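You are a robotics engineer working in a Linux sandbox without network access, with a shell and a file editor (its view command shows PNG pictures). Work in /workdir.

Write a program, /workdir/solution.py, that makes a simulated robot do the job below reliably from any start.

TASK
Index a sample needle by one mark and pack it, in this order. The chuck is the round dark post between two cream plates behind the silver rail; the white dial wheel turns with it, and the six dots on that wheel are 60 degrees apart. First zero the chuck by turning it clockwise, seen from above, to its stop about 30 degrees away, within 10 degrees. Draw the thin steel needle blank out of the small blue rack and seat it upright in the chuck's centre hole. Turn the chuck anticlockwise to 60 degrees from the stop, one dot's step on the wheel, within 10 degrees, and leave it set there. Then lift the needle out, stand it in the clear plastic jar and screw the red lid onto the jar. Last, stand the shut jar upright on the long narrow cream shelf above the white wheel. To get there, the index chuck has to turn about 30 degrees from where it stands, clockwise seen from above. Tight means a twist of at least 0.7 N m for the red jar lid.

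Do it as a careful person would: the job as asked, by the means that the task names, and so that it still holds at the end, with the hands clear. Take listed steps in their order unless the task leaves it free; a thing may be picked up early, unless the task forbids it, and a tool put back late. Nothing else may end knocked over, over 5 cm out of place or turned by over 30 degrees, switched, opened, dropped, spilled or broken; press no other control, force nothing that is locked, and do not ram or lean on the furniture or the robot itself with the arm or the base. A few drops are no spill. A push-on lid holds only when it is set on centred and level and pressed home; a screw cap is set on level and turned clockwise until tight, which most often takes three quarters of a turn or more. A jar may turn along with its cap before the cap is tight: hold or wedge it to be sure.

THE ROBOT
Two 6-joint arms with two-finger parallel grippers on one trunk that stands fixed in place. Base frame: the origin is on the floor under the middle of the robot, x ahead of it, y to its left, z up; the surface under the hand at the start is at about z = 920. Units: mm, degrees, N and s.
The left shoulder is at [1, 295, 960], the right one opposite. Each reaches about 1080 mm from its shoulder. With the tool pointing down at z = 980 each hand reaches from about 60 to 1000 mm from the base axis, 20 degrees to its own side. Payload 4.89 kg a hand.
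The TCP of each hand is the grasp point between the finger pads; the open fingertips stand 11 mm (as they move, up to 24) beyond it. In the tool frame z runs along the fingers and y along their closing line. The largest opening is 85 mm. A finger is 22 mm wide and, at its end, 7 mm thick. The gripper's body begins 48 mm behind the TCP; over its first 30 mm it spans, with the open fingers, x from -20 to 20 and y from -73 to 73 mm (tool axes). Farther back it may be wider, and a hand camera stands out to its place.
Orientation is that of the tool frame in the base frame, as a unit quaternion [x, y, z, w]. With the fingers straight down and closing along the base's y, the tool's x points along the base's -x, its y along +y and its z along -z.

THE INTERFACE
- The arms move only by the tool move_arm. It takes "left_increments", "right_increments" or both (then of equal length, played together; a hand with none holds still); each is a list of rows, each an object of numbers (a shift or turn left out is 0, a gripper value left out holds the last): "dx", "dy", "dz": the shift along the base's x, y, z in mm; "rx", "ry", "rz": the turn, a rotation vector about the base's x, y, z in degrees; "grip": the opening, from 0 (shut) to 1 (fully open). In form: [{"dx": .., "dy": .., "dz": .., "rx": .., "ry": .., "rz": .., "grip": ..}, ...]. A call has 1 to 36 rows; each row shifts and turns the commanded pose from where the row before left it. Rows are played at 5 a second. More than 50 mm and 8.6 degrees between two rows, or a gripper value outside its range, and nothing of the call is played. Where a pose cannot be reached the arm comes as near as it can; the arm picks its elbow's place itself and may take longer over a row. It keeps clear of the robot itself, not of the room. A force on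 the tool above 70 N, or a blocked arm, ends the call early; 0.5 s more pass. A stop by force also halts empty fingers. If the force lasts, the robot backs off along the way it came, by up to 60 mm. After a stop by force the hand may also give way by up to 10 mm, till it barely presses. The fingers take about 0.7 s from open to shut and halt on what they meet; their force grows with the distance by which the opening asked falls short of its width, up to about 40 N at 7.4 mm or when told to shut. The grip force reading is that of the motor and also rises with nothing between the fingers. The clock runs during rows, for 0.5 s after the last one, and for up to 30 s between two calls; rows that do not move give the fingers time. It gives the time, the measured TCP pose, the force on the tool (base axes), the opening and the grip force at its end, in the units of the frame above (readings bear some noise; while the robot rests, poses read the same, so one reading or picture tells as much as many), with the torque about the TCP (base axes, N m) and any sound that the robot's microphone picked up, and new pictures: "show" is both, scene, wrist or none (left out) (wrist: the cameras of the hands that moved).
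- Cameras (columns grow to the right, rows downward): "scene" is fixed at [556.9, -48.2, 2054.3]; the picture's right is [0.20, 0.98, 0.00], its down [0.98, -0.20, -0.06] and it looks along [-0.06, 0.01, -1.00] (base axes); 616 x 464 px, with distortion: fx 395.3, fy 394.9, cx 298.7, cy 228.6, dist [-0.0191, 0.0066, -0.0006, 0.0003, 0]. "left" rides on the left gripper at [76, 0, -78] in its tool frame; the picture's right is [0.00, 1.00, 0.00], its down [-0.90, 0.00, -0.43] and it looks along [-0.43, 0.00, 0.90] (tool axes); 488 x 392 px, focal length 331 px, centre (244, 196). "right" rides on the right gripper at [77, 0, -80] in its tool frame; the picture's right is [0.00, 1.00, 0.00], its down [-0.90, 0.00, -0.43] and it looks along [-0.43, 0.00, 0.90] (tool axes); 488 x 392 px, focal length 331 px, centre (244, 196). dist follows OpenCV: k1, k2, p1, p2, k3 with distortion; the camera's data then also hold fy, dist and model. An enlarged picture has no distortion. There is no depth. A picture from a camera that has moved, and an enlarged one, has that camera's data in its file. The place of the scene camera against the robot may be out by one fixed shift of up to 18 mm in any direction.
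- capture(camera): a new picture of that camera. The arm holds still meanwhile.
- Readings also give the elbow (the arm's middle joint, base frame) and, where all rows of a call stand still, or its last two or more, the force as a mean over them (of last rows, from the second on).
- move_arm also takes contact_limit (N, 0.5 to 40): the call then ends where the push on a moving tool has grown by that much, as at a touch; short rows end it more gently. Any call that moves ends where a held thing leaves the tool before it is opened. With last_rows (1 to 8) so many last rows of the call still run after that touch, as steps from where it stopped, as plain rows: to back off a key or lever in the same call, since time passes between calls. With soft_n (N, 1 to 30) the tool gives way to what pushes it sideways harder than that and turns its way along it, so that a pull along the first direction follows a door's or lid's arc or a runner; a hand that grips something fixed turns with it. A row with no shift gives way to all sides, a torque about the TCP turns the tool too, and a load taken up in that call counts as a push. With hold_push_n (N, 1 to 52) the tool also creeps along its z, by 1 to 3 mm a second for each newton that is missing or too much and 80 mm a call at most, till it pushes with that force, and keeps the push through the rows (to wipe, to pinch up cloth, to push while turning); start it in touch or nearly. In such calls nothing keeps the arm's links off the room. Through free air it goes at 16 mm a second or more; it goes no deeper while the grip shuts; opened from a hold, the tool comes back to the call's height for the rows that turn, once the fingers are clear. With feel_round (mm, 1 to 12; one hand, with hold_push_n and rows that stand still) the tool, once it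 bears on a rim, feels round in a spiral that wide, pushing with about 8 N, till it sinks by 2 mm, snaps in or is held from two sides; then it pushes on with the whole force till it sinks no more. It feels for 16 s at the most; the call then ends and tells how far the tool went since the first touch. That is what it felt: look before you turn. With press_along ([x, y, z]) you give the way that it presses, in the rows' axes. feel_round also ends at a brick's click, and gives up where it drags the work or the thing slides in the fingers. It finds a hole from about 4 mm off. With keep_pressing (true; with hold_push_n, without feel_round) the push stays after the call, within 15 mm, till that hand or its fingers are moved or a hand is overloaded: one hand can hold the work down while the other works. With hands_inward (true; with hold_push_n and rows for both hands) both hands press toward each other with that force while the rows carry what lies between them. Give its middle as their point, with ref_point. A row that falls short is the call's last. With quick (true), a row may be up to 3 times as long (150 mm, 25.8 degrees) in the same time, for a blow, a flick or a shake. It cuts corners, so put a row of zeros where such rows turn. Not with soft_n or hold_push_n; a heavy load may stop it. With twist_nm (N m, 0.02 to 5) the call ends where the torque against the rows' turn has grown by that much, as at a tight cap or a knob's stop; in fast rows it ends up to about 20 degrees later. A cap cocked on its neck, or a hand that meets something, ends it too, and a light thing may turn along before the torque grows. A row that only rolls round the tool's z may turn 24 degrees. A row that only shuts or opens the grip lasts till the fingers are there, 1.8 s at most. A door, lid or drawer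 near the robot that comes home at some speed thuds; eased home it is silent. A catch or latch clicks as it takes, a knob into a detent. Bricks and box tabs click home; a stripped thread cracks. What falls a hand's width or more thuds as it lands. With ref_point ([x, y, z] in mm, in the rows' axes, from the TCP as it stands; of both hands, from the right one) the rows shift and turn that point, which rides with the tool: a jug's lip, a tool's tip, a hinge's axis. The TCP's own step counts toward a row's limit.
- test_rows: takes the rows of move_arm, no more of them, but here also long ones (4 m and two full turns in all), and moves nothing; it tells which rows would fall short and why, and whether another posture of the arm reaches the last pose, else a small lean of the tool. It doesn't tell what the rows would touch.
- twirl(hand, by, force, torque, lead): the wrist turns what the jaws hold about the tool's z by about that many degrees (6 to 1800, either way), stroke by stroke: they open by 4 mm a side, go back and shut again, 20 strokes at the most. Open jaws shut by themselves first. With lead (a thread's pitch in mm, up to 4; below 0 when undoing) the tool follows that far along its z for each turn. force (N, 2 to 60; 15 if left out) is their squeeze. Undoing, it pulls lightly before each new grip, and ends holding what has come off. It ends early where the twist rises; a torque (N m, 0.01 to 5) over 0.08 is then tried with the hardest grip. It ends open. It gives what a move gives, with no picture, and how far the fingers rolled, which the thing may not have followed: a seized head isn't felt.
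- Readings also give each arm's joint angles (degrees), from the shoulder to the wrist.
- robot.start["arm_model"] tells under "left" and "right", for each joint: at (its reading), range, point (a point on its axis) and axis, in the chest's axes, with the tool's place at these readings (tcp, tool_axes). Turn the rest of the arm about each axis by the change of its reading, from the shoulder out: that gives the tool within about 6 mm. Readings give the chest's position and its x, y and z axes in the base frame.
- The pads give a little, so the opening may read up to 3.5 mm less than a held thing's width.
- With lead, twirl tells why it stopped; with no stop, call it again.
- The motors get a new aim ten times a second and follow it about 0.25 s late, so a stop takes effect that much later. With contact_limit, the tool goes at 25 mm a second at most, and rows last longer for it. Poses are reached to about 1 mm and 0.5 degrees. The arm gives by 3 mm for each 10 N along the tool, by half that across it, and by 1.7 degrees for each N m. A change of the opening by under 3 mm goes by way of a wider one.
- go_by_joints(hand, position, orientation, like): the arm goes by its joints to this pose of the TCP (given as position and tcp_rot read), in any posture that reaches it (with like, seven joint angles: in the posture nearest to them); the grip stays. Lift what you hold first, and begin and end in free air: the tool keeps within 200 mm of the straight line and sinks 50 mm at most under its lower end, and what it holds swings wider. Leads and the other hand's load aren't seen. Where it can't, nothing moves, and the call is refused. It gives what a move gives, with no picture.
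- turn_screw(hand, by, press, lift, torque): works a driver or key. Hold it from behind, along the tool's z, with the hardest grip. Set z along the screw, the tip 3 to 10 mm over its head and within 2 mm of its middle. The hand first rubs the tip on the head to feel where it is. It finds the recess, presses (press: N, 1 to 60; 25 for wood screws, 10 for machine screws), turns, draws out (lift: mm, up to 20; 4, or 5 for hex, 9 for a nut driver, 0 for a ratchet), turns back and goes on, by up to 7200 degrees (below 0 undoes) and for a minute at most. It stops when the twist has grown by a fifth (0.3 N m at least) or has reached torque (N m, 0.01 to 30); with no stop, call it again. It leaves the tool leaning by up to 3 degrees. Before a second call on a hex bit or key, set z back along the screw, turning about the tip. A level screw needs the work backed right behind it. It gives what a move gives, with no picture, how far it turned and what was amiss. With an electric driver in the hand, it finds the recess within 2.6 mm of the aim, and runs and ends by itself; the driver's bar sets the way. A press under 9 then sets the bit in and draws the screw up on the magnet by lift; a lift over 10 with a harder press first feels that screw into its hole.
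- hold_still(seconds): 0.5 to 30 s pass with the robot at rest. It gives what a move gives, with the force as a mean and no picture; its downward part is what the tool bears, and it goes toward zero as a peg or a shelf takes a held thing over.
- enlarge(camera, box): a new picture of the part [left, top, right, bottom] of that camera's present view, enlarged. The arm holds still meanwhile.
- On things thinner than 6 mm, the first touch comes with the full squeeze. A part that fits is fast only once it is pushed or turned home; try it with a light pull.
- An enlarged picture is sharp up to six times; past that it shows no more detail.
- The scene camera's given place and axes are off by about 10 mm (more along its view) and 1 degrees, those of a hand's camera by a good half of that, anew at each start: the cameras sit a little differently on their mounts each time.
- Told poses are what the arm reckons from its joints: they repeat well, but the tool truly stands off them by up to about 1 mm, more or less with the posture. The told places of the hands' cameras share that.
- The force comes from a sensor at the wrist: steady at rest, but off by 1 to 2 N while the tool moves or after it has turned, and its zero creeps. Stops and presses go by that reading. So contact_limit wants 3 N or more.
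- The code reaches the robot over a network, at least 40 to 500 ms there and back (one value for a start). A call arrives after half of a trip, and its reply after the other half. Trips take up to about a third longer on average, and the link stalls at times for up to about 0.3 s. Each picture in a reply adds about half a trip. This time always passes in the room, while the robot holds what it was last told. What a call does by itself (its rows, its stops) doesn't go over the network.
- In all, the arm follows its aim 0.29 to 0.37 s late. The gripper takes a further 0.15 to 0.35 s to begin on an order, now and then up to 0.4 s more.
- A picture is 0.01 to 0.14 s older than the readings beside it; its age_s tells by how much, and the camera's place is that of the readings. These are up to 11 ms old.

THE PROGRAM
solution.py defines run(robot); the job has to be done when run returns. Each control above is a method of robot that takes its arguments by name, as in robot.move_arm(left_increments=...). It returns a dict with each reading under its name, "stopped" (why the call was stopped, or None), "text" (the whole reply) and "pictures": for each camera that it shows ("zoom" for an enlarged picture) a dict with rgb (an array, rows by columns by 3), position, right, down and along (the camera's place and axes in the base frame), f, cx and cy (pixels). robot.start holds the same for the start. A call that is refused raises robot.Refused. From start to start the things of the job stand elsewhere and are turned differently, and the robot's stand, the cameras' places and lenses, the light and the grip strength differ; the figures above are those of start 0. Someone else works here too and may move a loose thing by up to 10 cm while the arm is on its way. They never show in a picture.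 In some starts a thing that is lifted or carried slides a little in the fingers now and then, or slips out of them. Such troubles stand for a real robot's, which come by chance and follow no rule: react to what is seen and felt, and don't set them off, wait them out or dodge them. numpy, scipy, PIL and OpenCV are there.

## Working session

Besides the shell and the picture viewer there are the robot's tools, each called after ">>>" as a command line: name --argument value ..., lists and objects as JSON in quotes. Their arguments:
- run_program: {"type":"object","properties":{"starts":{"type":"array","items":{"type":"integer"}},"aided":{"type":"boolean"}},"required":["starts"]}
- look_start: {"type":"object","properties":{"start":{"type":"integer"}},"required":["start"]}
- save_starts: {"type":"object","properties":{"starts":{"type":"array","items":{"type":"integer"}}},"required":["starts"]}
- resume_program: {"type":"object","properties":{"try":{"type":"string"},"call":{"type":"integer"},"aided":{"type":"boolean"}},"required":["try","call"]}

Start 0 reads:
t: 0.0
left_position: [367.2, 126.4, 1278.9]
left_tcp_rot: [-0.001, 1.0, -0.002, 0.001]
left_wrist_force: [0.0, 0.0, 0.0]
left_moment: [0.0, 0.0, 0.0]
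left_opening: 85.0
left_grip_force: 0.0
left_joint angles: [25.3, -8.6, 0.0, 77.6, 69.2, 89.9, 25.4]
left_elbow: [0.2, 441.0, 1380.1]
right_position: [332.4, -199.7, 1309.3]
right_tcp_rot: [0.0, 1.0, 0.0, 0.0]
right_wrist_force: [0.0, 0.0, 0.0]
right_moment: [0.0, 0.0, 0.0]
right_opening: 85.0
right_grip_force: 0.1
right_joint angles: [16.5, -16.7, 0.0, 78.7, 61.9, 90.0, 16.5]
right_elbow: [-59.1, -448.0, 1367.0]
chest position: [-0.0, -0.0, 960.0]
chest axes: [[1.0, -0.0002, 0.0], [0.0002, 1.0, 0.0], [0.0, 0.0, 1.0]]
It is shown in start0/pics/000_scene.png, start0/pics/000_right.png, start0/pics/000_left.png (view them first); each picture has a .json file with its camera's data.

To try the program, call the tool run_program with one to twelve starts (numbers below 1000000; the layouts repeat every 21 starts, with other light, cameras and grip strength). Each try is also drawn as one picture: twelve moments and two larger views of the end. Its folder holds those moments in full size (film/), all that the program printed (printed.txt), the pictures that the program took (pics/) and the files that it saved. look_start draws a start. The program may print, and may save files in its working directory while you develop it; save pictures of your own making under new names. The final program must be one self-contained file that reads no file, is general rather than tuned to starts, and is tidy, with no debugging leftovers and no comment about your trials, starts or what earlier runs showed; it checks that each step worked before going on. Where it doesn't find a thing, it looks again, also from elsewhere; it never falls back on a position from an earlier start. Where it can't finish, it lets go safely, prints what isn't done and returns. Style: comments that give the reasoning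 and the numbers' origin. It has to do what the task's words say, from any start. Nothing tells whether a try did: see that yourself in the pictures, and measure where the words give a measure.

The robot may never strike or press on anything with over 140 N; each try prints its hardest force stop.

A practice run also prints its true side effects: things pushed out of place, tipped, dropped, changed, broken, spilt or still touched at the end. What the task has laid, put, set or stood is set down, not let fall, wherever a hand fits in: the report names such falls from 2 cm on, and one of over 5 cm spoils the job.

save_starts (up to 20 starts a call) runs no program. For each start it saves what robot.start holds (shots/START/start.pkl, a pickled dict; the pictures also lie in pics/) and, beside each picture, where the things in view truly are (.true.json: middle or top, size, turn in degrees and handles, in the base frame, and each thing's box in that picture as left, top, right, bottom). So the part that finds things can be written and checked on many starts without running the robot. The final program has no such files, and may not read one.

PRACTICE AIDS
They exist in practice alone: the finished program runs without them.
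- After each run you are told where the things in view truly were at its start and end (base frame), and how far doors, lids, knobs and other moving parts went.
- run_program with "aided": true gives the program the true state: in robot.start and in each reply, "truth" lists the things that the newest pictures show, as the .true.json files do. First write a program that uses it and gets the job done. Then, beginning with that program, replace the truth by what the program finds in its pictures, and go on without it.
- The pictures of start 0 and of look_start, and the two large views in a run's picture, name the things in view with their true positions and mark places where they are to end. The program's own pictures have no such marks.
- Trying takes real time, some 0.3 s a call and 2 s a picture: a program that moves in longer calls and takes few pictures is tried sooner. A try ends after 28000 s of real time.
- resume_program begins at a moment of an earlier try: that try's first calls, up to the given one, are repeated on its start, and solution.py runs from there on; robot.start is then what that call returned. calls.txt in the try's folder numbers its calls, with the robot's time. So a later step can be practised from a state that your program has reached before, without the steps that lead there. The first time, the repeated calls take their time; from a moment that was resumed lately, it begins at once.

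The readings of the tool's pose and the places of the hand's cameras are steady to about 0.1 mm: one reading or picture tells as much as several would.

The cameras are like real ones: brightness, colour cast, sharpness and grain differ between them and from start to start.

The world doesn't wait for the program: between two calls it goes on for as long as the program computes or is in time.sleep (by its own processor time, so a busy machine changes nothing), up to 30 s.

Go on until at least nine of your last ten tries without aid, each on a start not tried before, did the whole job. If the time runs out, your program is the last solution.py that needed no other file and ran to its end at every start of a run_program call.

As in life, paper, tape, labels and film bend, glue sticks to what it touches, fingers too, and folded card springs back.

```bash
cd /workdir; ls -laR . | head -50; cat start0/pics/*.json; nproc; free -g; python3 -V
```

```text
.:
total 16
drwxr-xr-x  4 agent agent 4096 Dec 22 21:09 .
drwxr-xr-x 22 root  root  4096 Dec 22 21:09 ..
drwxr-xr-x  2 agent agent 4096 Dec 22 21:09 pics
drwxr-xr-x  3 agent agent 4096 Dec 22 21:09 start0

./pics:
total 8
drwxr-xr-x 2 agent agent 4096 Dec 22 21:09 .
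drwxr-xr-x 4 agent agent 4096 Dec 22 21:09 ..

./start0:
total 12
drwxr-xr-x 3 agent agent 4096 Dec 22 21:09 .
drwxr-xr-x 4 agent agent 4096 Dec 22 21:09 ..
drwxr-xr-x 2 agent agent 4096 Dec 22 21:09 pics

./start0/pics:
total 944
drwxr-xr-x 2 agent agent   4096 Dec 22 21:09 .
drwxr-xr-x 3 agent agent   4096 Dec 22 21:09 ..
-rw-r--r-- 1 agent agent    194 Jan  1  1970 000_left.json
-rw-r--r-- 1 agent agent 256112 Jan  1  1970 000_left.png
-rw-r--r-- 1 agent agent    195 Jan  1  1970 000_right.json
-rw-r--r-- 1 agent agent 292318 Jan  1  1970 000_right.png
-rw-r--r-- 1 agent agent    273 Jan  1  1970 000_scene.json
-rw-r--r-- 1 agent agent 391215 Jan  1  1970 000_scene.png
{"position": [291.1, 126.0, 1356.3], "right": [-0.0035, 1.0, -0.003], "down": [0.9013, 0.0045, 0.4331], "along": [0.4331, -0.0011, -0.9013], "f": 330.8, "cx": 244.0, "cy": 196.0, "age_s": 0.034}{"position": [256.1, -200.0, 1388.8], "right": [-0.0015, 1.0, -0.0004], "down": [0.9023, 0.0015, 0.4311], "along": [0.4311, 0.0003, -0.9023], "f": 330.8, "cx": 244.0, "cy": 196.0, "age_s": 0.027}{"position": [556.9, -48.2, 2054.3], "right": [0.1978, 0.9802, 0.0], "down": [0.9785, -0.1974, -0.0592], "along": [-0.058, 0.0117, -0.9982], "f": 395.3, "cx": 298.7, "cy": 228.6, "fy": 394.9, "dist": [-0.0191, 0.0066, -0.0006, 0.0003, 0], "model": "radial", "age_s": 0.071}2
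               total        used        free      shared  buff/cache   available
Mem:               3           0           3           0           0           3
Swap:              0           0           0
Python 3.13.15
```

View /workdir/start0/pics/000_scene.png

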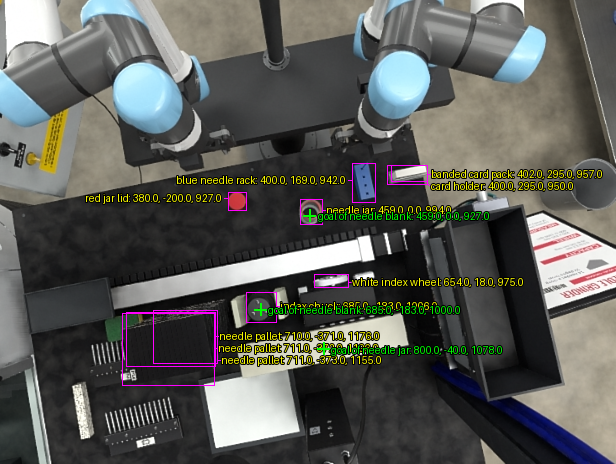

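View /workdir/start0/pics/000_right.png

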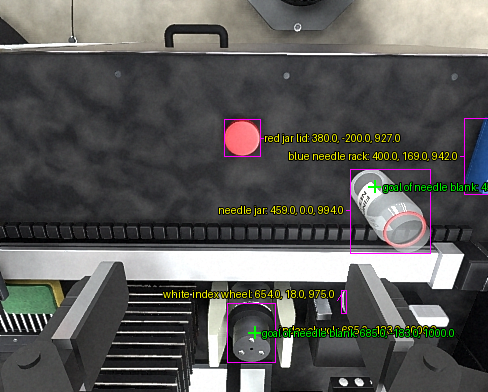

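View /workdir/start0/pics/000_left.png

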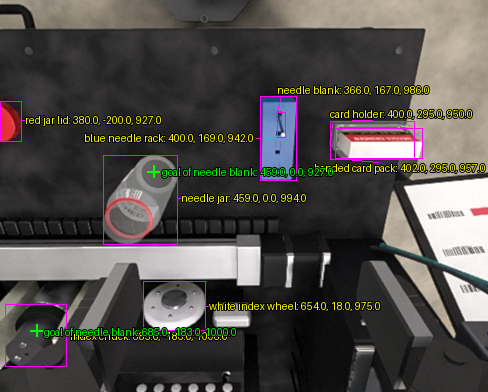

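>>> save_starts --starts '[0,1,2,3,4,5,6,7,8,9,10,11,12,13,14,15,16,17,18,19]'

```text
shots/0: start.pkl, pics/000_scene.true.json, pics/000_right.true.json, pics/000_left.true.json
shots/1: start.pkl, pics/000_scene.true.json, pics/000_right.true.json, pics/000_left.true.json
shots/2: start.pkl, pics/000_scene.true.json, pics/000_right.true.json, pics/000_left.true.json
shots/3: start.pkl, pics/000_scene.true.json, pics/000_right.true.json, pics/000_left.true.json
shots/4: start.pkl, pics/000_scene.true.json, pics/000_right.true.json, pics/000_left.true.json
shots/5: start.pkl, pics/000_scene.true.json, pics/000_right.true.json, pics/000_left.true.json
shots/6: start.pkl, pics/000_scene.true.json, pics/000_right.true.json, pics/000_left.true.json
shots/7: start.pkl, pics/000_scene.true.json, pics/000_right.true.json, pics/000_left.true.json
shots/8: start.pkl, pics/000_scene.true.json, pics/000_right.true.json, pics/000_left.true.json
shots/9: start.pkl, pics/000_scene.true.json, pics/000_right.true.json, pics/000_left.true.json
shots/10: start.pkl, pics/000_scene.true.json, pics/000_right.true.json, pics/000_left.true.json
shots/11: start.pkl, pics/000_scene.true.json, pics/000_right.true.json, pics/000_left.true.json
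shots/12: start.pkl, pics/000_scene.true.json, pics/000_right.true.json, pics/000_left.true.json
shots/13: start.pkl, pics/000_scene.true.json, pics/000_right.true.json, pics/000_left.true.json
shots/14: start.pkl, pics/000_scene.true.json, pics/000_right.true.json, pics/000_left.true.json
shots/15: start.pkl, pics/000_scene.true.json, pics/000_right.true.json, pics/000_left.true.json
shots/16: start.pkl, pics/000_scene.true.json, pics/000_right.true.json, pics/000_left.true.json
shots/17: start.pkl, pics/000_scene.true.json, pics/000_right.true.json, pics/000_left.true.json
shots/18: start.pkl, pics/000_scene.true.json, pics/000_right.true.json, pics/000_left.true.json
shots/19: start.pkl, pics/000_scene.true.json, pics/000_right.true.json, pics/000_left.true.json
```

>>> save_starts --starts '[20]'

```text
shots/20: start.pkl, pics/000_scene.true.json, pics/000_right.true.json, pics/000_left.true.json
```

```bash
cd /workdir; ls shots/0 shots/0/pics; cat shots/0/pics/000_scene.true.json; echo; cat shots/0/pics/000_left.true.json; echo; python3 -c "
import pickle
d=pickle.load(open('shots/0/start.pkl','rb'))
for k,v in d.items():
    if k=='pictures':
        for c,p in v.items(): print(c,{kk:(vv if kk!='rgb' else vv.shape) for kk,vv in p.items()})
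    else: print(k,':',v)
"; pip list 2>/dev/null
```

```text
shots/0:
pics
start.pkl

shots/0/pics:
000_left.json
000_left.png
000_left.true.json
000_right.json
000_right.png
000_right.true.json
000_scene.json
000_scene.png
000_scene.true.json
{"time_s": 0.0, "things": [{"name": "index chuck", "centre": [685.0, -183.0, 1006.0], "moves": "turns", "axis": [0.0, 0.0, 1.0], "pivot": [685.0, -183.0, 981.0], "now": 30.0, "shut_open": [0.0, 240.0], "box": [246, 292, 276, 322]}, {"name": "needle blank", "centre": [366.0, 167.0, 986.0], "size": [3.0, 3.0, 120.0], "yaw": -90.0, "tilt": 3, "foot_top_z": [926.0, 1046.0]}, {"name": "index chuck bore", "top": [685.0, -183.0, 1000.0], "size": [5.0, 5.0], "yaw": -60.0}, {"name": "needle jar", "centre": [459.0, 0.0, 994.0], "size": [60.0, 60.0, 148.0], "yaw": 25.0, "tilt": 0, "foot_top_z": [920.0, 1068.0], "box": [300, 199, 322, 224]}, {"name": "narrow feed shelf", "top": [800.0, -40.0, 1078.0], "size": [400.0, 80.0], "yaw": -90.0}, {"name": "blue needle rack", "centre": [400.0, 169.0, 942.0], "size": [100.0, 40.0, 45.0], "yaw": 0.0, "tilt": 0, "foot_top_z": [920.0, 965.0], "box": [352, 163, 375, 202]}, {"name": "banded card pack", "centre": [402.0, 295.0, 957.0], "size": [85.0, 20.0, 66.0], "yaw": -90.0, "tilt": 0, "foot_top_z": [924.0, 990.0], "box": [391, 165, 427, 181]}, {"name": "red jar lid", "centre": [380.0, -200.0, 927.0], "size": [51.0, 51.0, 15.0], "yaw": -90.0, "tilt": 0, "foot_top_z": [920.0, 935.0], "box": [228, 192, 246, 210]}, {"name": "card holder", "centre": [400.0, 295.0, 950.0], "size": [96.0, 34.0, 60.0], "yaw": -90.0, "tilt": 0, "foot_top_z": [920.0, 980.0], "box": [387, 165, 427, 184]}, {"name": "needle pallet", "centre": [711.0, -372.0, 1196.0], "size": [180.0, 120.0, 20.0], "yaw": -90.0, "tilt": 0, "foot_top_z":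 [1186.0, 1207.0], "box": [122, 313, 214, 385]}, {"name": "white index wheel", "centre": [654.0, 18.0, 975.0], "handles": [[654.0, 18.0, 975.0]], "moves": "turns", "axis": [1.0, 0.0, 0.0], "pivot": [668.0, 18.0, 975.0], "now": 30.0, "shut_open": [0.0, 240.0], "box": [314, 274, 348, 287]}, {"name": "needle pallet", "centre": [710.0, -371.0, 1176.0], "size": [180.0, 120.0, 20.0], "yaw": -91.0, "tilt": 0, "foot_top_z": [1166.0, 1186.0], "box": [126, 312, 215, 366]}, {"name": "needle pallet", "centre": [711.0, -373.0, 1155.0], "size": [180.0, 120.0, 20.0], "yaw": -90.0, "tilt": 0, "foot_top_z": [1145.0, 1166.0], "box": [153, 310, 217, 363]}]}
{"time_s": 0.0, "things": [{"name": "index chuck", "centre": [685.0, -183.0, 1006.0], "moves": "turns", "axis": [0.0, 0.0, 1.0], "pivot": [685.0, -183.0, 981.0], "now": 30.0, "shut_open": [0.0, 240.0], "box": [5, 304, 66, 366]}, {"name": "needle blank", "centre": [366.0, 167.0, 986.0], "size": [3.0, 3.0, 120.0], "yaw": -90.0, "tilt": 3, "foot_top_z": [926.0, 1046.0], "box": [277, 112, 285, 137]}, {"name": "index chuck bore", "top": [685.0, -183.0, 1000.0], "size": [5.0, 5.0], "yaw": -60.0}, {"name": "needle jar", "centre": [459.0, 0.0, 994.0], "size": [60.0, 60.0, 148.0], "yaw": 25.0, "tilt": 0, "foot_top_z": [920.0, 1068.0], "box": [103, 155, 177, 244]}, {"name": "narrow feed shelf", "top": [800.0, -40.0, 1078.0], "size": [400.0, 80.0], "yaw": -90.0}, {"name": "blue needle rack", "centre": [400.0, 169.0, 942.0], "size": [100.0, 40.0, 45.0], "yaw": 0.0, "tilt": 0, "foot_top_z": [920.0, 965.0], "box": [260, 96, 296, 180]}, {"name": "banded card pack", "centre": [402.0, 295.0, 957.0], "size": [85.0, 20.0, 66.0], "yaw": -90.0, "tilt": 0, "foot_top_z": [924.0, 990.0], "box": [335, 128, 422, 158]}, {"name": "red jar lid", "centre": [380.0, -200.0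, 927.0], "size": [51.0, 51.0, 15.0], "yaw": -90.0, "tilt": 0, "foot_top_z": [920.0, 935.0], "box": [0, 101, 21, 141]}, {"name": "card holder", "centre": [400.0, 295.0, 950.0], "size": [96.0, 34.0, 60.0], "yaw": -90.0, "tilt": 0, "foot_top_z": [920.0, 980.0], "box": [330, 121, 414, 159]}, {"name": "needle pallet", "centre": [711.0, -372.0, 1196.0], "size": [180.0, 120.0, 20.0], "yaw": -90.0, "tilt": 0, "foot_top_z": [1186.0, 1207.0]}, {"name": "white index wheel", "centre": [654.0, 18.0, 975.0], "handles": [[654.0, 18.0, 975.0]], "moves": "turns", "axis": [1.0, 0.0, 0.0], "pivot": [668.0, 18.0, 975.0], "now": 30.0, "shut_open": [0.0, 240.0], "box": [143, 281, 205, 330]}, {"name": "needle pallet", "centre": [710.0, -371.0, 1176.0], "size": [180.0, 120.0, 20.0], "yaw": -91.0, "tilt": 0, "foot_top_z": [1166.0, 1186.0]}, {"name": "needle pallet", "centre": [711.0, -373.0, 1155.0], "size": [180.0, 120.0, 20.0], "yaw": -90.0, "tilt": 0, "foot_top_z": [1145.0, 1166.0]}]}
stopped : None
text : t: 0.0
left_position: [367.2, 126.4, 1278.9]
left_tcp_rot: [-0.001, 1.0, -0.002, 0.001]
left_wrist_force: [0.0, 0.0, 0.0]
left_moment: [0.0, 0.0, 0.0]
left_opening: 85.0
left_grip_force: 0.0
left_joint angles: [25.3, -8.6, 0.0, 77.6, 69.2, 89.9, 25.4]
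left_elbow: [0.2, 441.0, 1380.1]
right_position: [332.4, -199.7, 1309.3]
right_tcp_rot: [0.0, 1.0, 0.0, 0.0]
right_wrist_force: [0.0, 0.0, 0.0]
right_moment: [0.0, 0.0, 0.0]
right_opening: 85.0
right_grip_force: 0.1
right_joint angles: [16.5, -16.7, 0.0, 78.7, 61.9, 90.0, 16.5]
right_elbow: [-59.1, -448.0, 1367.0]
chest position: [-0.0, -0.0, 960.0]
chest axes: [[1.0, -0.0002, 0.0], [0.0002, 1.0, 0.0], [0.0, 0.0, 1.0]]
t : 0.0
left_position : [367.2, 126.4, 1278.9]
left_tcp_rot : [-0.001, 1.0, -0.002, 0.001]
left_wrist_force : [0.0, 0.0, 0.0]
left_moment : [0.0, 0.0, 0.0]
left_opening : 85.0
left_grip_force : 0.0
left_joint angles : [25.3, -8.6, 0.0, 77.6, 69.2, 89.9, 25.4]
left_elbow : [0.2, 441.0, 1380.1]
right_position : [332.4, -199.7, 1309.3]
right_tcp_rot : [0.0, 1.0, 0.0, 0.0]
right_wrist_force : [0.0, 0.0, 0.0]
right_moment : [0.0, 0.0, 0.0]
right_opening : 85.0
right_grip_force : 0.1
right_joint angles : [16.5, -16.7, 0.0, 78.7, 61.9, 90.0, 16.5]
right_elbow : [-59.1, -448.0, 1367.0]
chest position : [-0.0, -0.0, 960.0]
chest axes : [[1.0, -0.0002, 0.0], [0.0002, 1.0, 0.0], [0.0, 0.0, 1.0]]
scene {'position': array([ 556.9,  -48.2, 2054.3]), 'right': array([0.1978, 0.9802, 0.    ]), 'down': array([ 0.9785, -0.1974, -0.0592]), 'along': array([-0.058 ,  0.0117, -0.9982]), 'f': 395.3, 'cx': 298.7, 'cy': 228.6, 'fy': 394.9, 'dist': array([-0.0191,  0.0066, -0.0006,  0.0003,  0.    ]), 'model': 'radial', 'age_s': 0.071, 'rgb': (464, 616, 3)}
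right {'position': array([ 256.1, -200. , 1388.8]), 'right': array([-1.5e-03,  1.0e+00, -4.0e-04]), 'down': array([0.9023, 0.0015, 0.4311]), 'along': array([ 4.311e-01,  3.000e-04, -9.023e-01]), 'f': 330.8, 'cx': 244.0, 'cy': 196.0, 'age_s': 0.027, 'rgb': (392, 488, 3)}
left {'position': array([ 291.1,  126. , 1356.3]), 'right': array([-0.0035,  1.    , -0.003 ]), 'down': array([0.9013, 0.0045, 0.4331]), 'along': array([ 0.4331, -0.0011, -0.9013]), 'f': 330.8, 'cx': 244.0, 'cy': 196.0, 'age_s': 0.034, 'rgb': (392, 488, 3)}
arm_model : {'left': {'at': [25.28, -8.6, 0.0, 77.63, 69.2, 89.91, 25.39], 'range': [[-170.0, 170.0], [-95.0, 112.0], [0.0, 0.0], [2.0, 164.0], [-66.0, 273.0], [-170.0, 170.0], [-175.0, 175.0]], 'point': [[60.0, 420.0, 0.0], [1.1, 295.2, 0.0], [1.1, 295.2, 0.0], [-0.5, 440.8, 420.2], [330.5, 284.5, 560.5], [276.3, 169.6, 560.5], [366.9, 126.7, 460.8]], 'axis': [[0.0, 0.0, -1.0], [0.4271, 0.9042, 0.0], [0.0, 0.0, 0.0], [0.4271, 0.9042, 0.0], [-0.4271, -0.9042, 0.0], [0.9042, -0.4271, 0.003], [-0.002, 0.0028, 1.0]], 'slides': [False, False, False, False, False, False, False], 'tcp': [367.2, 126.3, 318.8], 'tool_axes': [[-1.0, -0.0018, -0.002], [-0.0018, 1.0, -0.0028], [0.002, -0.0028, -1.0]]}, 'right': {'at': [16.48, -16.7, 0.0, 78.66, 61.92, 90.01, 16.49], 'range': [[-170.0, 170.0], [-95.0, 112.0], [0.0, 0.0], [2.0, 164.0], [-66.0, 273.0], [-170.0, 170.0], [-175.0, 175.0]], 'point': [[60.0, -420.0, 0.0], [20.9, -287.7, 0.0], [20.9, -287.7, 0.0], [-59.1, -447.9, 407.1], [272.6, -349.8, 591.4], [236.6, -228.0, 591.4], [332.4, -199.7, 491.3]], 'axis': [[0.0, 0.0, 1.0], [-0.2837, 0.9589, 0.0], [0.0, 0.0, 0.0], [-0.2837, 0.9589, 0.0], [0.2837, -0.9589, 0.0], [-0.9589, -0.2837, 0.0005], [-0.0005, -0.0002, -1.0]], 'slides': [False, False, False, False, False,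 False, False], 'tcp': [332.4, -199.7, 349.3], 'tool_axes': [[-1.0, 0.0002, 0.0005], [0.0002, 1.0, -0.0002], [-0.0005, -0.0002, -1.0]]}}
```

```bash
cd /workdir; mkdir -p dev; cat > dev/truths.py <<'E'
import json,glob,pickle,numpy as np
def truth(s):
    T={}
    for c in ['scene','left','right']:
        for t in json.load(open(f'/workdir/shots/{s}/pics/000_{c}.true.json'))['things']:
            n=t['name']
            if n=='needle pallet':
                n+=str(round(t['centre'][2]))
            T.setdefault(n,t)
    return T
if __name__=='__main__':
  for s in range(21):
    T=truth(s); d=pickle.load(open(f'/workdir/shots/{s}/start.pkl','rb'))
    print(s,'L',d['left_position'],'R',d['right_position'],'chest',d['chest position'],d['chest axes'][0], 'cam',d['pictures']['scene']['position'],d['pictures']['scene']['f'],d['pictures']['left']['f'])
    for n in sorted(T):
        t=T[n]
        if 'card pack' in n: continue
        print('   ',n,t.get('centre',t.get('top')),t.get('size'),t.get('yaw'),t.get('tilt'),t.get('now',''),t.get('axis',''))
E
python3 dev/truths.py | head -150
```

```text
0 L [367.2, 126.4, 1278.9] R [332.4, -199.7, 1309.3] chest [-0.0, -0.0, 960.0] [1.0, -0.0002, 0.0] cam [ 556.9  -48.2 2054.3] 395.3 330.8
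    blue needle rack [400.0, 169.0, 942.0] [100.0, 40.0, 45.0] 0.0 0  
    card holder [400.0, 295.0, 950.0] [96.0, 34.0, 60.0] -90.0 0  
    index chuck [685.0, -183.0, 1006.0] None None None 30.0 [0.0, 0.0, 1.0]
    index chuck bore [685.0, -183.0, 1000.0] [5.0, 5.0] -60.0 None  
    narrow feed shelf [800.0, -40.0, 1078.0] [400.0, 80.0] -90.0 None  
    needle blank [366.0, 167.0, 986.0] [3.0, 3.0, 120.0] -90.0 3  
    needle jar [459.0, 0.0, 994.0] [60.0, 60.0, 148.0] 25.0 0  
    needle pallet1155 [711.0, -373.0, 1155.0] [180.0, 120.0, 20.0] -90.0 0  
    needle pallet1176 [710.0, -371.0, 1176.0] [180.0, 120.0, 20.0] -91.0 0  
    needle pallet1196 [711.0, -372.0, 1196.0] [180.0, 120.0, 20.0] -90.0 0  
    red jar lid [380.0, -200.0, 927.0] [51.0, 51.0, 15.0] -90.0 0  
    white index wheel [654.0, 18.0, 975.0] None None None 30.0 [1.0, 0.0, 0.0]
1 L [356.9, 152.0, 1278.2] R [351.5, -162.6, 1278.1] chest [0.2, 0.2, 960.0] [1.0, -0.0002, 0.0] cam [ 179.3  654.7 1671.2] 519.5 330.8
    blue needle rack [400.0, 204.0, 942.0] [100.0, 40.0, 45.0] 0.0 0  
    card holder [400.0, 345.0, 950.0] [96.0, 34.0, 60.0] -90.0 0  
    index chuck [685.0, -133.0, 1006.0] None None None 30.0 [0.0, 0.0, 1.0]
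    index chuck bore [685.0, -133.0, 1000.0] [5.0, 5.0] -60.0 None  
    narrow feed shelf [800.0, 10.0, 1078.0] [400.0, 80.0] -90.0 None  
    needle blank [366.0, 202.0, 986.0] [3.0, 3.0, 120.0] -90.0 3  
    needle jar [486.0, -3.0, 994.0] [60.0, 60.0, 148.0] -132.0 0  
    needle pallet1094 [710.0, -323.0, 1094.0] [180.0, 120.0, 20.0] -90.0 0  
    needle pallet1114 [711.0, -321.0, 1114.0] [180.0, 120.0, 20.0] -91.0 0  
    needle pallet1135 [710.0, -322.0, 1135.0] [180.0, 120.0, 20.0] -90.0 0  
    needle pallet1155 [711.0, -323.0, 1155.0] [180.0, 120.0, 20.0] -90.0 0  
    needle pallet1176 [710.0, -321.0, 1176.0] [180.0, 120.0, 20.0] -91.0 0  
    needle pallet1196 [711.0, -322.0, 1196.0] [180.0, 120.0, 20.0] -90.0 0  
    red jar lid [380.0, -150.0, 927.0] [51.0, 51.0, 15.0] -90.0 0  
    white index wheel [654.0, 68.0, 975.0] None None None 30.0 [1.0, 0.0, 0.0]
2 L [373.9, 104.1, 1277.4] R [375.6, -289.5, 1363.7] chest [0.0, 0.0, 959.9] [1.0, -0.0002, 0.0] cam [ 853.9 -245.7 2310.1] 567.3 330.8
    blue needle rack [400.0, 111.0, 942.0] [100.0, 40.0, 45.0] 0.0 0  
    card holder [400.0, 345.0, 950.0] [96.0, 34.0, 60.0] -90.0 0  
    index chuck [685.0, -133.0, 1006.0] None None None 30.0 [0.0, 0.0, 1.0]
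    index chuck bore [685.0, -133.0, 1000.0] [5.0, 5.0] -60.0 None  
    narrow feed shelf [800.0, 10.0, 1078.0] [400.0, 80.0] -90.0 None  
    needle blank [366.0, 109.0, 986.0] [3.0, 3.0, 120.0] -90.0 3  
    needle jar [328.0, -66.0, 994.0] [60.0, 60.0, 148.0] -31.0 0  
    needle pallet1094 [710.0, -323.0, 1094.0] [180.0, 120.0, 20.0] -90.0 0  
    needle pallet1114 [711.0, -321.0, 1114.0] [180.0, 120.0, 20.0] -91.0 0  
    needle pallet1135 [710.0, -322.0, 1135.0] [180.0, 120.0, 20.0] -90.0 0  
    needle pallet1155 [711.0, -323.0, 1155.0] [180.0, 120.0, 20.0] -90.0 0  
    needle pallet1176 [710.0, -321.0, 1176.0] [180.0, 120.0, 20.0] -91.0 0  
    needle pallet1196 [711.0, -322.0, 1196.0] [180.0, 120.0, 20.0] -90.0 0  
    red jar lid [380.0, -150.0, 927.0] [51.0, 51.0, 15.0] -90.0 0  
    white index wheel [654.0, 68.0, 975.0] None None None 30.0 [1.0, 0.0, 0.0]
3 L [383.4, 59.8, 1277.7] R [410.4, -237.3, 1278.1] chest [-0.1, 0.0, 959.9] [1.0, -0.0002, 0.0] cam [ 836.3 -396.  1891.8] 427.0 330.8
    blue needle rack [449.0, 100.0, 942.0] [100.0, 40.0, 45.0] 0.0 0  
    index chuck [685.0, -183.0, 1006.0] None None None 30.0 [0.0, 0.0, 1.0]
    index chuck bore [685.0, -183.0, 1000.0] [5.0, 5.0] -60.0 None  
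    narrow feed shelf [800.0, -40.0, 1078.0] [400.0, 80.0] -90.0 None  
    needle blank [415.0, 98.0, 986.0] [3.0, 3.0, 120.0] -90.0 3  
    needle jar [334.0, -26.0, 994.0] [60.0, 60.0, 148.0] 120.0 0  
    needle pallet1053 [710.0, -371.0, 1053.0] [180.0, 120.0, 20.0] -91.0 0  
    needle pallet1073 [711.0, -372.0, 1073.0] [180.0, 120.0, 20.0] -90.0 0  
    needle pallet1094 [710.0, -373.0, 1094.0] [180.0, 120.0, 20.0] -90.0 0  
    needle pallet1114 [711.0, -371.0, 1114.0] [180.0, 120.0, 20.0] -91.0 0  
    needle pallet1135 [710.0, -372.0, 1135.0] [180.0, 120.0, 20.0] -90.0 0  
    needle pallet1155 [711.0, -373.0, 1155.0] [180.0, 120.0, 20.0] -90.0 0  
    needle pallet1176 [710.0, -371.0, 1176.0] [180.0, 120.0, 20.0] -91.0 0  
    needle pallet1196 [711.0, -372.0, 1196.0] [180.0, 120.0, 20.0] -90.0 0  
    red jar lid [380.0, -200.0, 927.0] [51.0, 51.0, 15.0] -90.0 0  
4 L [371.4, 113.1, 1277.9] R [354.5, -158.3, 1325.9] chest [0.1, 0.1, 960.2] [1.0, 0.0, 0.0] cam [ 611.  -160.4 2022.5] 472.8 330.8
    blue needle rack [400.0, 185.0, 942.0] [100.0, 40.0, 45.0] 0.0 0  
    card holder [400.0, 345.0, 950.0] [96.0, 34.0, 60.0] -90.0 0  
    index chuck [685.0, -133.0, 1006.0] None None None 30.0 [0.0, 0.0, 1.0]
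    index chuck bore [685.0, -133.0, 1000.0] [5.0, 5.0] -60.0 None  
    narrow feed shelf [800.0, 10.0, 1078.0] [400.0, 80.0] -90.0 None  
    needle blank [366.0, 183.0, 986.0] [3.0, 3.0, 120.0] -90.0 3  
    needle jar [430.0, -11.0, 994.0] [60.0, 60.0, 148.0] -74.0 0  
    needle pallet1114 [711.0, -321.0, 1114.0] [180.0, 120.0, 20.0] -91.0 0  
    needle pallet1135 [710.0, -322.0, 1135.0] [180.0, 120.0, 20.0] -90.0 0  
    needle pallet1155 [711.0, -323.0, 1155.0] [180.0, 120.0, 20.0] -89.0 0  
    needle pallet1176 [710.0, -321.0, 1176.0] [180.0, 120.0, 20.0] -90.0 0  
    needle pallet1196 [711.0, -322.0, 1196.0] [180.0, 120.0, 20.0] -90.0 0  
    red jar lid [380.0, -150.0, 927.0] [51.0, 51.0, 15.0] -90.0 0  
    white index wheel [654.0, 68.0, 975.0] None None None 30.0 [1.0, 0.0, 0.0]
5 L [379.8, 80.9, 1298.1] R [431.7, -358.1, 1278.0] chest [0.0, 0.2, 959.9] [1.0, -0.0002, 0.0] cam [ 741.5 -316.8 1997.6] 458.5 330.8
    blue needle rack [400.0, 142.0, 942.0] [100.0, 40.0, 45.0] 0.0 0  
    index chuck [685.0, -183.0, 1006.0] None None None 30.0 [0.0, 0.0, 1.0]
    index chuck bore [685.0, -183.0, 1000.0] [5.0, 5.0] -60.0 None  
    narrow feed shelf [800.0, -40.0, 1078.0] [400.0, 80.0] -90.0 None  
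    needle blank [366.0, 140.0, 986.0] [3.0, 3.0, 120.0] -90.0 3  
    needle jar [460.0, -161.0, 994.0] [60.0, 60.0, 148.0] -113.0 0  
    needle pallet1012 [710.0, -372.0, 1012.0] [180.0, 120.0, 20.0] -90.0 0  
    needle pallet1033 [711.0, -373.0, 1033.0] [180.0, 120.0, 20.0] -90.0 0  
    needle pallet1053 [710.0, -371.0, 1053.0] [180.0, 120.0, 20.0] -91.0 0  
    needle pallet1073 [711.0, -372.0, 1073.0] [180.0, 120.0, 20.0] -90.0 0  
    needle pallet1094 [710.0, -373.0, 1094.0] [180.0, 120.0, 20.0] -90.0 0  
    needle pallet1114 [711.0, -371.0, 1114.0] [180.0, 120.0, 20.0] -91.0 0  
    needle pallet1135 [710.0, -372.0, 1135.0] [180.0, 120.0, 20.0] -90.0 0  
    needle pallet1196 [711.0, -372.0, 1196.0] [180.0, 120.0, 20.0] -90.0 0  
    needle pallet992 [711.0, -371.0, 992.0] [180.0, 120.0, 20.0] -91.0 0  
    red jar lid [380.0, -200.0, 927.0] [51.0, 51.0, 15.0] -90.0 0  
6 L [377.3, 90.6, 1277.7] R [339.0, -188.9, 1352.6] chest [0.0, 0.0, 960.1] [1.0, 0.0, 0.0] cam [ 656.8 -118.  2023.1] 508.5 330.8
    blue needle rack [400.0, 207.0, 942.0] [100.0, 40.0, 45.0] 0.0 0  
    card holder [400.0, 345.0, 950.0] [96.0, 34.0, 60.0] -90.0 0  
    index chuck [685.0, -133.0, 1006.0] None None None 30.0 [0.0, 0.0, 1.0]
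    index chuck bore [685.0, -133.0, 1000.0] [5.0, 5.0] -60.0 None  
    narrow feed shelf [800.0, 10.0, 1078.0] [400.0, 80.0] -90.0 None  
    needle blank [366.0, 205.0, 986.0] [3.0, 3.0, 120.0] -90.0 3  
    needle jar [487.0, -7.0, 994.0] [60.0, 60.0, 148.0] 88.0 0  
    needle pallet1155 [711.0, -323.0, 1155.0] [180.0, 120.0, 20.0] -89.0 0  
    needle pallet1176 [710.0, -321.0, 1176.0] [180.0, 120.0, 20.0] -90.0 0  
    needle pallet1196 [711.0, -322.0, 1196.0] [180.0, 120.0, 20.0] -90.0 0  
    red jar lid [380.0, -150.0, 927.0] [51.0, 51.0, 15.0] -90.0 0  
    white index wheel [654.0, 68.0, 975.0] None None None 30.0 [1.0, 0.0, 0.0]
7 L [376.9, 92.2, 1277.6] R [316.8, -223.6, 1313.1] chest [-0.0, 0.1, 960.1] [1.0, -0.0002, 0.0] cam [ 618.8 -115.8 2022.8] 434.0 330.8
    blue needle rack [400.0, 127.0, 942.0] [100.0, 40.0, 45.0] 0.0 0  
    card holder [400.0, 345.0, 950.0] [96.0, 34.0, 60.0] -90.0 0  
    index chuck [685.0, -133.0, 1006.0] None None None 30.0 [0.0, 0.0, 1.0]
    index chuck bore [685.0, -133.0, 1000.0] [5.0, 5.0] -60.0 None  
    narrow feed shelf [800.0, 10.0, 1078.0] [400.0, 80.0] -90.0 None  
    needle blank [366.0, 125.0, 986.0] [3.0, 3.0, 120.0] -90.0 3  
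    needle jar [488.0, -180.0, 994.0] [60.0, 60.0, 148.0] -124.0 0  
    needle pallet1135 [710.0, -322.0, 1135.0] [180.0, 120.0, 20.0] -90.0 0  
    needle pallet1155 [711.0, -323.0, 1155.0] [180.0, 120.0, 20.0] -90.0 0  
    needle pallet1176 [710.0, -321.0, 1176.0] [180.0, 120.0, 20.0] -91.0 0  
    needle pallet1196 [711.0, -322.0, 1196.0] [180.0, 120.0, 20.0] -90.0 0  
    red jar lid [380.0, -150.0, 927.0] [51.0, 51.0, 15.0] -90.0 0  
    white index wheel [654.0, 68.0, 975.0] None None None 30.0 [1.0, 0.0, 0.0]
8 L [377.7, 89.5, 1277.7] R [348.3, -171.2, 1348.6] chest [-0.0, 0.1, 960.1] [1.0, -0.0002, 0.0] cam [ 165.2  627.3 1654.6] 550.5 330.8
    blue needle rack [435.0, 150.0, 942.0] [100.0, 40.0, 45.0] 0.0 0  
    card holder [400.0, 345.0, 950.0] [96.0, 34.0, 60.0] -90.0 0  
    index chuck [685.0, -133.0, 1006.0] None None None 30.0 [0.0, 0.0, 1.0]
    index chuck bore [685.0, -133.0, 1000.0] [5.0, 5.0] -60.0 None  
    narrow feed shelf [800.0, 10.0, 1078.0] [400.0, 80.0] -90.0 None  
    needle blank [401.0, 148.0, 986.0] [3.0, 3.0, 120.0] -90.0 3  
    needle jar [460.0, 18.0, 994.0] [60.0, 60.0, 148.0] 148.0 0  
    needle pallet1135 [710.0, -322.0, 1135.0] [180.0, 120.0, 20.0] -90.0 0  
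    needle pallet1155 [711.0, -323.0, 1155.0] [180.0, 120.0, 20.0] -90.0 0  
    needle pallet1176 [710.0, -321.0, 1176.0] [180.0, 120.0, 20.0] -91.0 0  
    needle pallet1196 [711.0, -322.0, 1196.0] [180.0, 120.0, 20.0] -90.0 0  
    red jar lid [380.0, -150.0, 927.0] [51.0, 51.0, 15.0] -90.0 0  
    white index wheel [654.0, 68.0, 975.0] None None None 30.0 [1.0, 0.0, 0.0]
9 L [416.4, 226.4, 1277.3] R [362.3, -140.3, 1329.4] chest [0.0, -0.2, 960.1] [1.0, 0.0, 0.0] cam [ 517.1  -56.1 2050.5] 509.2 330.8
    blue needle rack [400.0, 222.0, 942.0] [100.0, 40.0, 45.0] 0.0 0  
    card holder [400.0, 345.0, 950.0] [96.0, 34.0, 60.0] -90.0 0  
    index chuck [685.0, -133.0, 1006.0] None None None 30.0 [0.0, 0.0, 1.0]
    index chuck bore [685.0, -133.0, 1000.0] [5.0, 5.0] -60.0 None  
    narrow feed shelf [800.0, 10.0, 1078.0] [400.0, 80.0] -90.0 None  
    needle blank [366.0, 220.0, 986.0] [3.0, 3.0, 120.0] -90.0 3  
    needle jar [398.0, 104.0, 994.0] [60.0, 60.0, 148.0] 128.0 0  
    needle pallet1114 [711.0, -321.0, 1114.0] [180.0, 120.0, 20.0] -91.0 0  
    needle pallet1135 [710.0, -322.0, 1135.0] [180.0, 120.0, 20.0] -90.0 0  
    needle pallet1155 [711.0, -323.0, 1155.0] [180.0, 120.0, 20.0] -89.0 0  
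    needle pallet1176 [710.0, -321.0, 1176.0] [180.0, 120.0, 20.0] -90.0 0  
    needle pallet1196 [711.0, -322.0, 1196.0] [180.0, 120.0, 20.0] -90.0 0  
    red jar lid [380.0, -150.0, 927.0] [51.0, 51.0, 15.0] -90.0 0  
    white index wheel [654.0, 68.0, 975.0] None None None 30.0 [1.0, 0.0, 0.0]
10 L [362.7, 139.5, 1303.9] R [356.4, -151.1, 1277.9] chest [0.2, 0.1, 959.9] [1.0, 0.0, 0.0] cam [ 958.5  -81.2 1896.1] 413.7 330.8
```

```bash
cd /workdir; python3 -c "
from PIL import Image
for k in range(2):
  W=Image.new('RGB',(616*3,464*3))
  for i in range(9):
    W.paste(Image.open(f'shots/{k*9+i}/pics/000_scene.png'),(616*(i%3),464*(i//3)))
  W.save(f'dev/m{k}.png')
"
```

```text
(no output)
```

View /workdir/dev/m0.png

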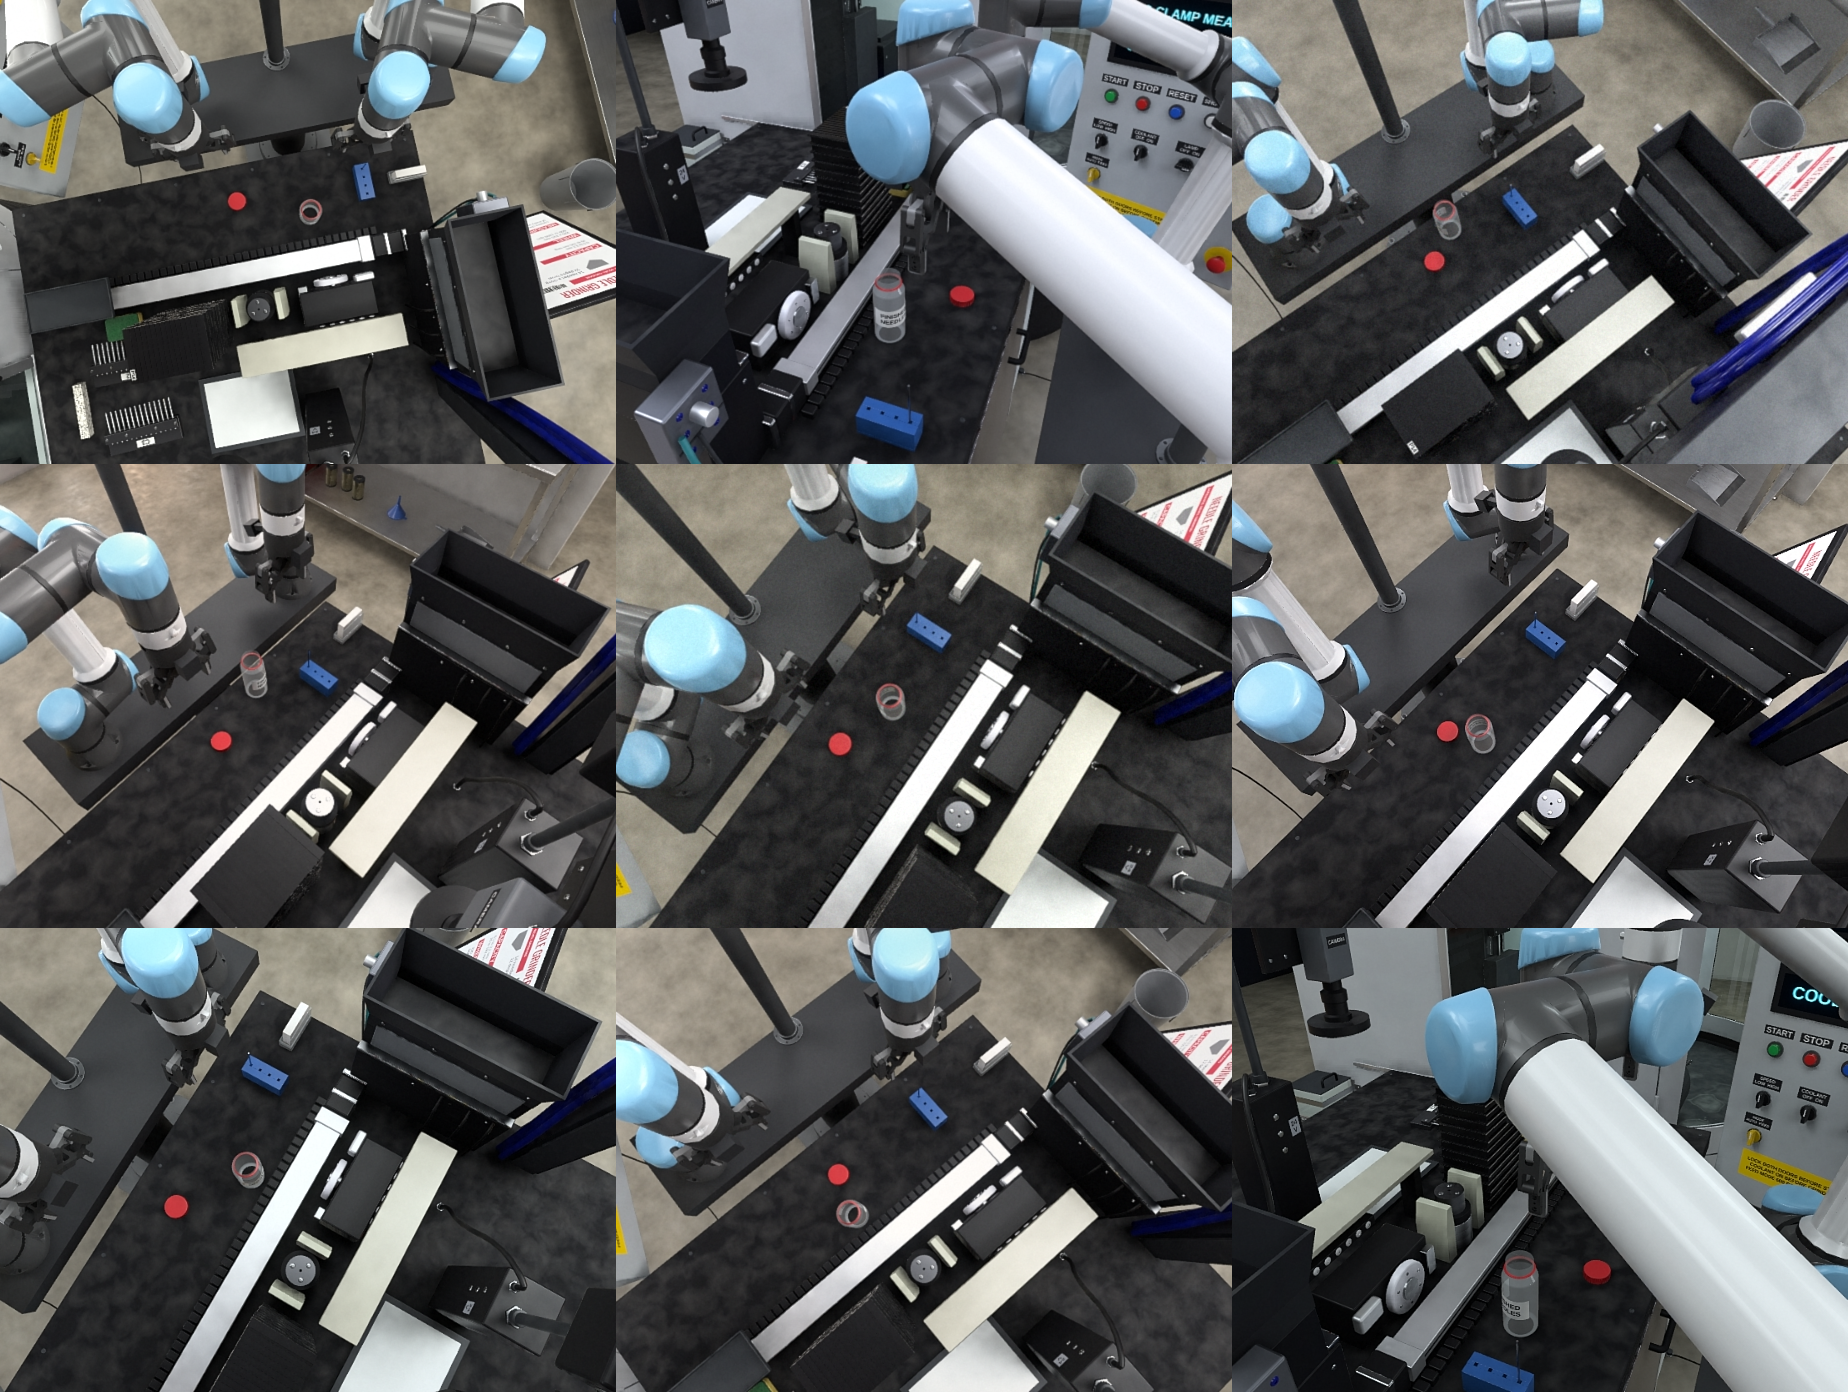

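```bash
cd /workdir; cat > dev/t2.py <<'E'
from truths import *
for s in range(21):
    T=truth(s); d=pickle.load(open(f'/workdir/shots/{s}/start.pkl','rb'))
    g=lambda n:(([int(x) for x in T[n].get('centre',T[n].get('top'))],T[n].get('yaw')) if n in T else None)
    print(s,'chuck',g('index chuck')[0],'rack',g('blue needle rack'),'ndl',g('needle blank'),'jar',g('needle jar'),'lid',g('red jar lid'),'card',g('card holder'),'R',d['right_position'],'L',d['left_position'])
E
cd dev; python3 t2.py; cd ..; python3 -c "
from PIL import Image
W=Image.new('RGB',(488*4,392*3))
for i,s in enumerate([1,3,5,9,12,17]):
    W.paste(Image.open(f'shots/{s}/pics/000_right.png'),(488*2*(i%2),392*(i//2)))
    W.paste(Image.open(f'shots/{s}/pics/000_left.png'),(488*2*(i%2)+488,392*(i//2)))
W.save(f'dev/m2.png')
Image.open('shots/1/pics/000_scene.png').resize((1848,1392),Image.LANCZOS).save('dev/m3.png')
"
```

```text
0 chuck [685, -183, 1006] rack ([400, 169, 942], 0.0) ndl ([366, 167, 986], -90.0) jar ([459, 0, 994], 25.0) lid ([380, -200, 927], -90.0) card ([400, 295, 950], -90.0) R [332.4, -199.7, 1309.3] L [367.2, 126.4, 1278.9]
1 chuck [685, -133, 1006] rack ([400, 204, 942], 0.0) ndl ([366, 202, 986], -90.0) jar ([486, -3, 994], -132.0) lid ([380, -150, 927], -90.0) card ([400, 345, 950], -90.0) R [351.5, -162.6, 1278.1] L [356.9, 152.0, 1278.2]
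2 chuck [685, -133, 1006] rack ([400, 111, 942], 0.0) ndl ([366, 109, 986], -90.0) jar ([328, -66, 994], -31.0) lid ([380, -150, 927], -90.0) card ([400, 345, 950], -90.0) R [375.6, -289.5, 1363.7] L [373.9, 104.1, 1277.4]
3 chuck [685, -183, 1006] rack ([449, 100, 942], 0.0) ndl ([415, 98, 986], -90.0) jar ([334, -26, 994], 120.0) lid ([380, -200, 927], -90.0) card None R [410.4, -237.3, 1278.1] L [383.4, 59.8, 1277.7]
4 chuck [685, -133, 1006] rack ([400, 185, 942], 0.0) ndl ([366, 183, 986], -90.0) jar ([430, -11, 994], -74.0) lid ([380, -150, 927], -90.0) card ([400, 345, 950], -90.0) R [354.5, -158.3, 1325.9] L [371.4, 113.1, 1277.9]
5 chuck [685, -183, 1006] rack ([400, 142, 942], 0.0) ndl ([366, 140, 986], -90.0) jar ([460, -161, 994], -113.0) lid ([380, -200, 927], -90.0) card None R [431.7, -358.1, 1278.0] L [379.8, 80.9, 1298.1]
6 chuck [685, -133, 1006] rack ([400, 207, 942], 0.0) ndl ([366, 205, 986], -90.0) jar ([487, -7, 994], 88.0) lid ([380, -150, 927], -90.0) card ([400, 345, 950], -90.0) R [339.0, -188.9, 1352.6] L [377.3, 90.6, 1277.7]
7 chuck [685, -133, 1006] rack ([400, 127, 942], 0.0) ndl ([366, 125, 986], -90.0) jar ([488, -180, 994], -124.0) lid ([380, -150, 927], -90.0) card ([400, 345, 950], -90.0) R [316.8, -223.6, 1313.1] L [376.9, 92.2, 1277.6]
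8 chuck [685, -133, 1006] rack ([435, 150, 942], 0.0) ndl ([401, 148, 986], -90.0) jar ([460, 18, 994], 148.0) lid ([380, -150, 927], -90.0) card ([400, 345, 950], -90.0) R [348.3, -171.2, 1348.6] L [377.7, 89.5, 1277.7]
9 chuck [685, -133, 1006] rack ([400, 222, 942], 0.0) ndl ([366, 220, 986], -90.0) jar ([398, 104, 994], 128.0) lid ([380, -150, 927], -90.0) card ([400, 345, 950], -90.0) R [362.3, -140.3, 1329.4] L [416.4, 226.4, 1277.3]
10 chuck [685, -133, 1006] rack ([400, 208, 942], 0.0) ndl ([366, 206, 986], -90.0) jar ([433, 55, 994], 176.0) lid ([380, -150, 927], -90.0) card ([400, 345, 950], -90.0) R [356.4, -151.1, 1277.9] L [362.7, 139.5, 1303.9]
11 chuck [685, -133, 1006] rack ([477, 150, 942], 0.0) ndl ([440, 149, 986], -90.0) jar ([401, -229, 994], 21.0) lid ([380, -150, 927], -90.0) card None R [372.7, -292.3, 1318.0] L [383.6, 60.8, 1307.0]
12 chuck [685, -133, 1006] rack ([400, 113, 942], 0.0) ndl ([366, 111, 986], -90.0) jar ([441, 9, 994], -31.0) lid ([380, -150, 927], -90.0) card ([400, 345, 950], -90.0) R [349.5, -169.0, 1308.2] L [377.9, 88.1, 1278.1]
13 chuck [685, -133, 1006] rack ([400, 119, 942], 0.0) ndl ([366, 117, 986], -90.0) jar ([359, 29, 994], -105.0) lid ([380, -150, 927], -90.0) card ([400, 345, 950], -90.0) R [334.0, -199.3, 1315.4] L [360.0, 145.6, 1277.7]
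14 chuck [685, -133, 1006] rack ([474, 150, 942], 0.0) ndl ([440, 148, 986], -90.0) jar ([452, -60, 994], 2.0) lid None card None R [456.1, -326.1, 1278.8] L [380.5, 75.6, 1278.0]
15 chuck [685, -133, 1006] rack ([400, 118, 942], 0.0) ndl ([366, 116, 986], -90.0) jar ([311, 25, 994], 172.0) lid ([380, -150, 927], -90.0) card ([400, 345, 950], -90.0) R [328.3, -206.5, 1326.4] L [371.4, 111.7, 1314.9]
16 chuck [685, -183, 1006] rack ([400, 143, 942], 0.0) ndl ([366, 141, 986], -90.0) jar ([462, -142, 994], -65.0) lid ([380, -200, 927], -90.0) card None R [355.1, -314.2, 1302.2] L [386.4, 35.9, 1330.5]
17 chuck [685, -133, 1006] rack ([400, 107, 942], 0.0) ndl ([366, 105, 986], -90.0) jar ([464, -107, 994], -134.0) lid ([380, -150, 927], -90.0) card None R [326.2, -211.1, 1345.0] L [380.8, 72.5, 1320.4]
18 chuck [735, -183, 1006] rack ([450, 176, 942], 0.0) ndl ([416, 174, 986], -90.0) jar ([399, 15, 994], 65.0) lid ([430, -200, 927], -90.0) card ([450, 295, 950], -90.0) R [324.4, -211.5, 1355.8] L [380.7, 74.3, 1277.6]
19 chuck [685, -133, 1006] rack ([400, 198, 942], 0.0) ndl ([366, 196, 986], -90.0) jar ([309, 92, 994], -171.0) lid ([380, -150, 927], -90.0) card None R [363.4, -137.2, 1329.5] L [371.0, 113.9, 1323.6]
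20 chuck [685, -133, 1006] rack ([400, 188, 942], 0.0) ndl ([366, 186, 986], -90.0) jar ([467, 100, 994], -12.0) lid ([380, -150, 927], -90.0) card ([400, 345, 950], -90.0) R [368.2, -122.3, 1307.2] L [368.7, 120.8, 1277.8]
```

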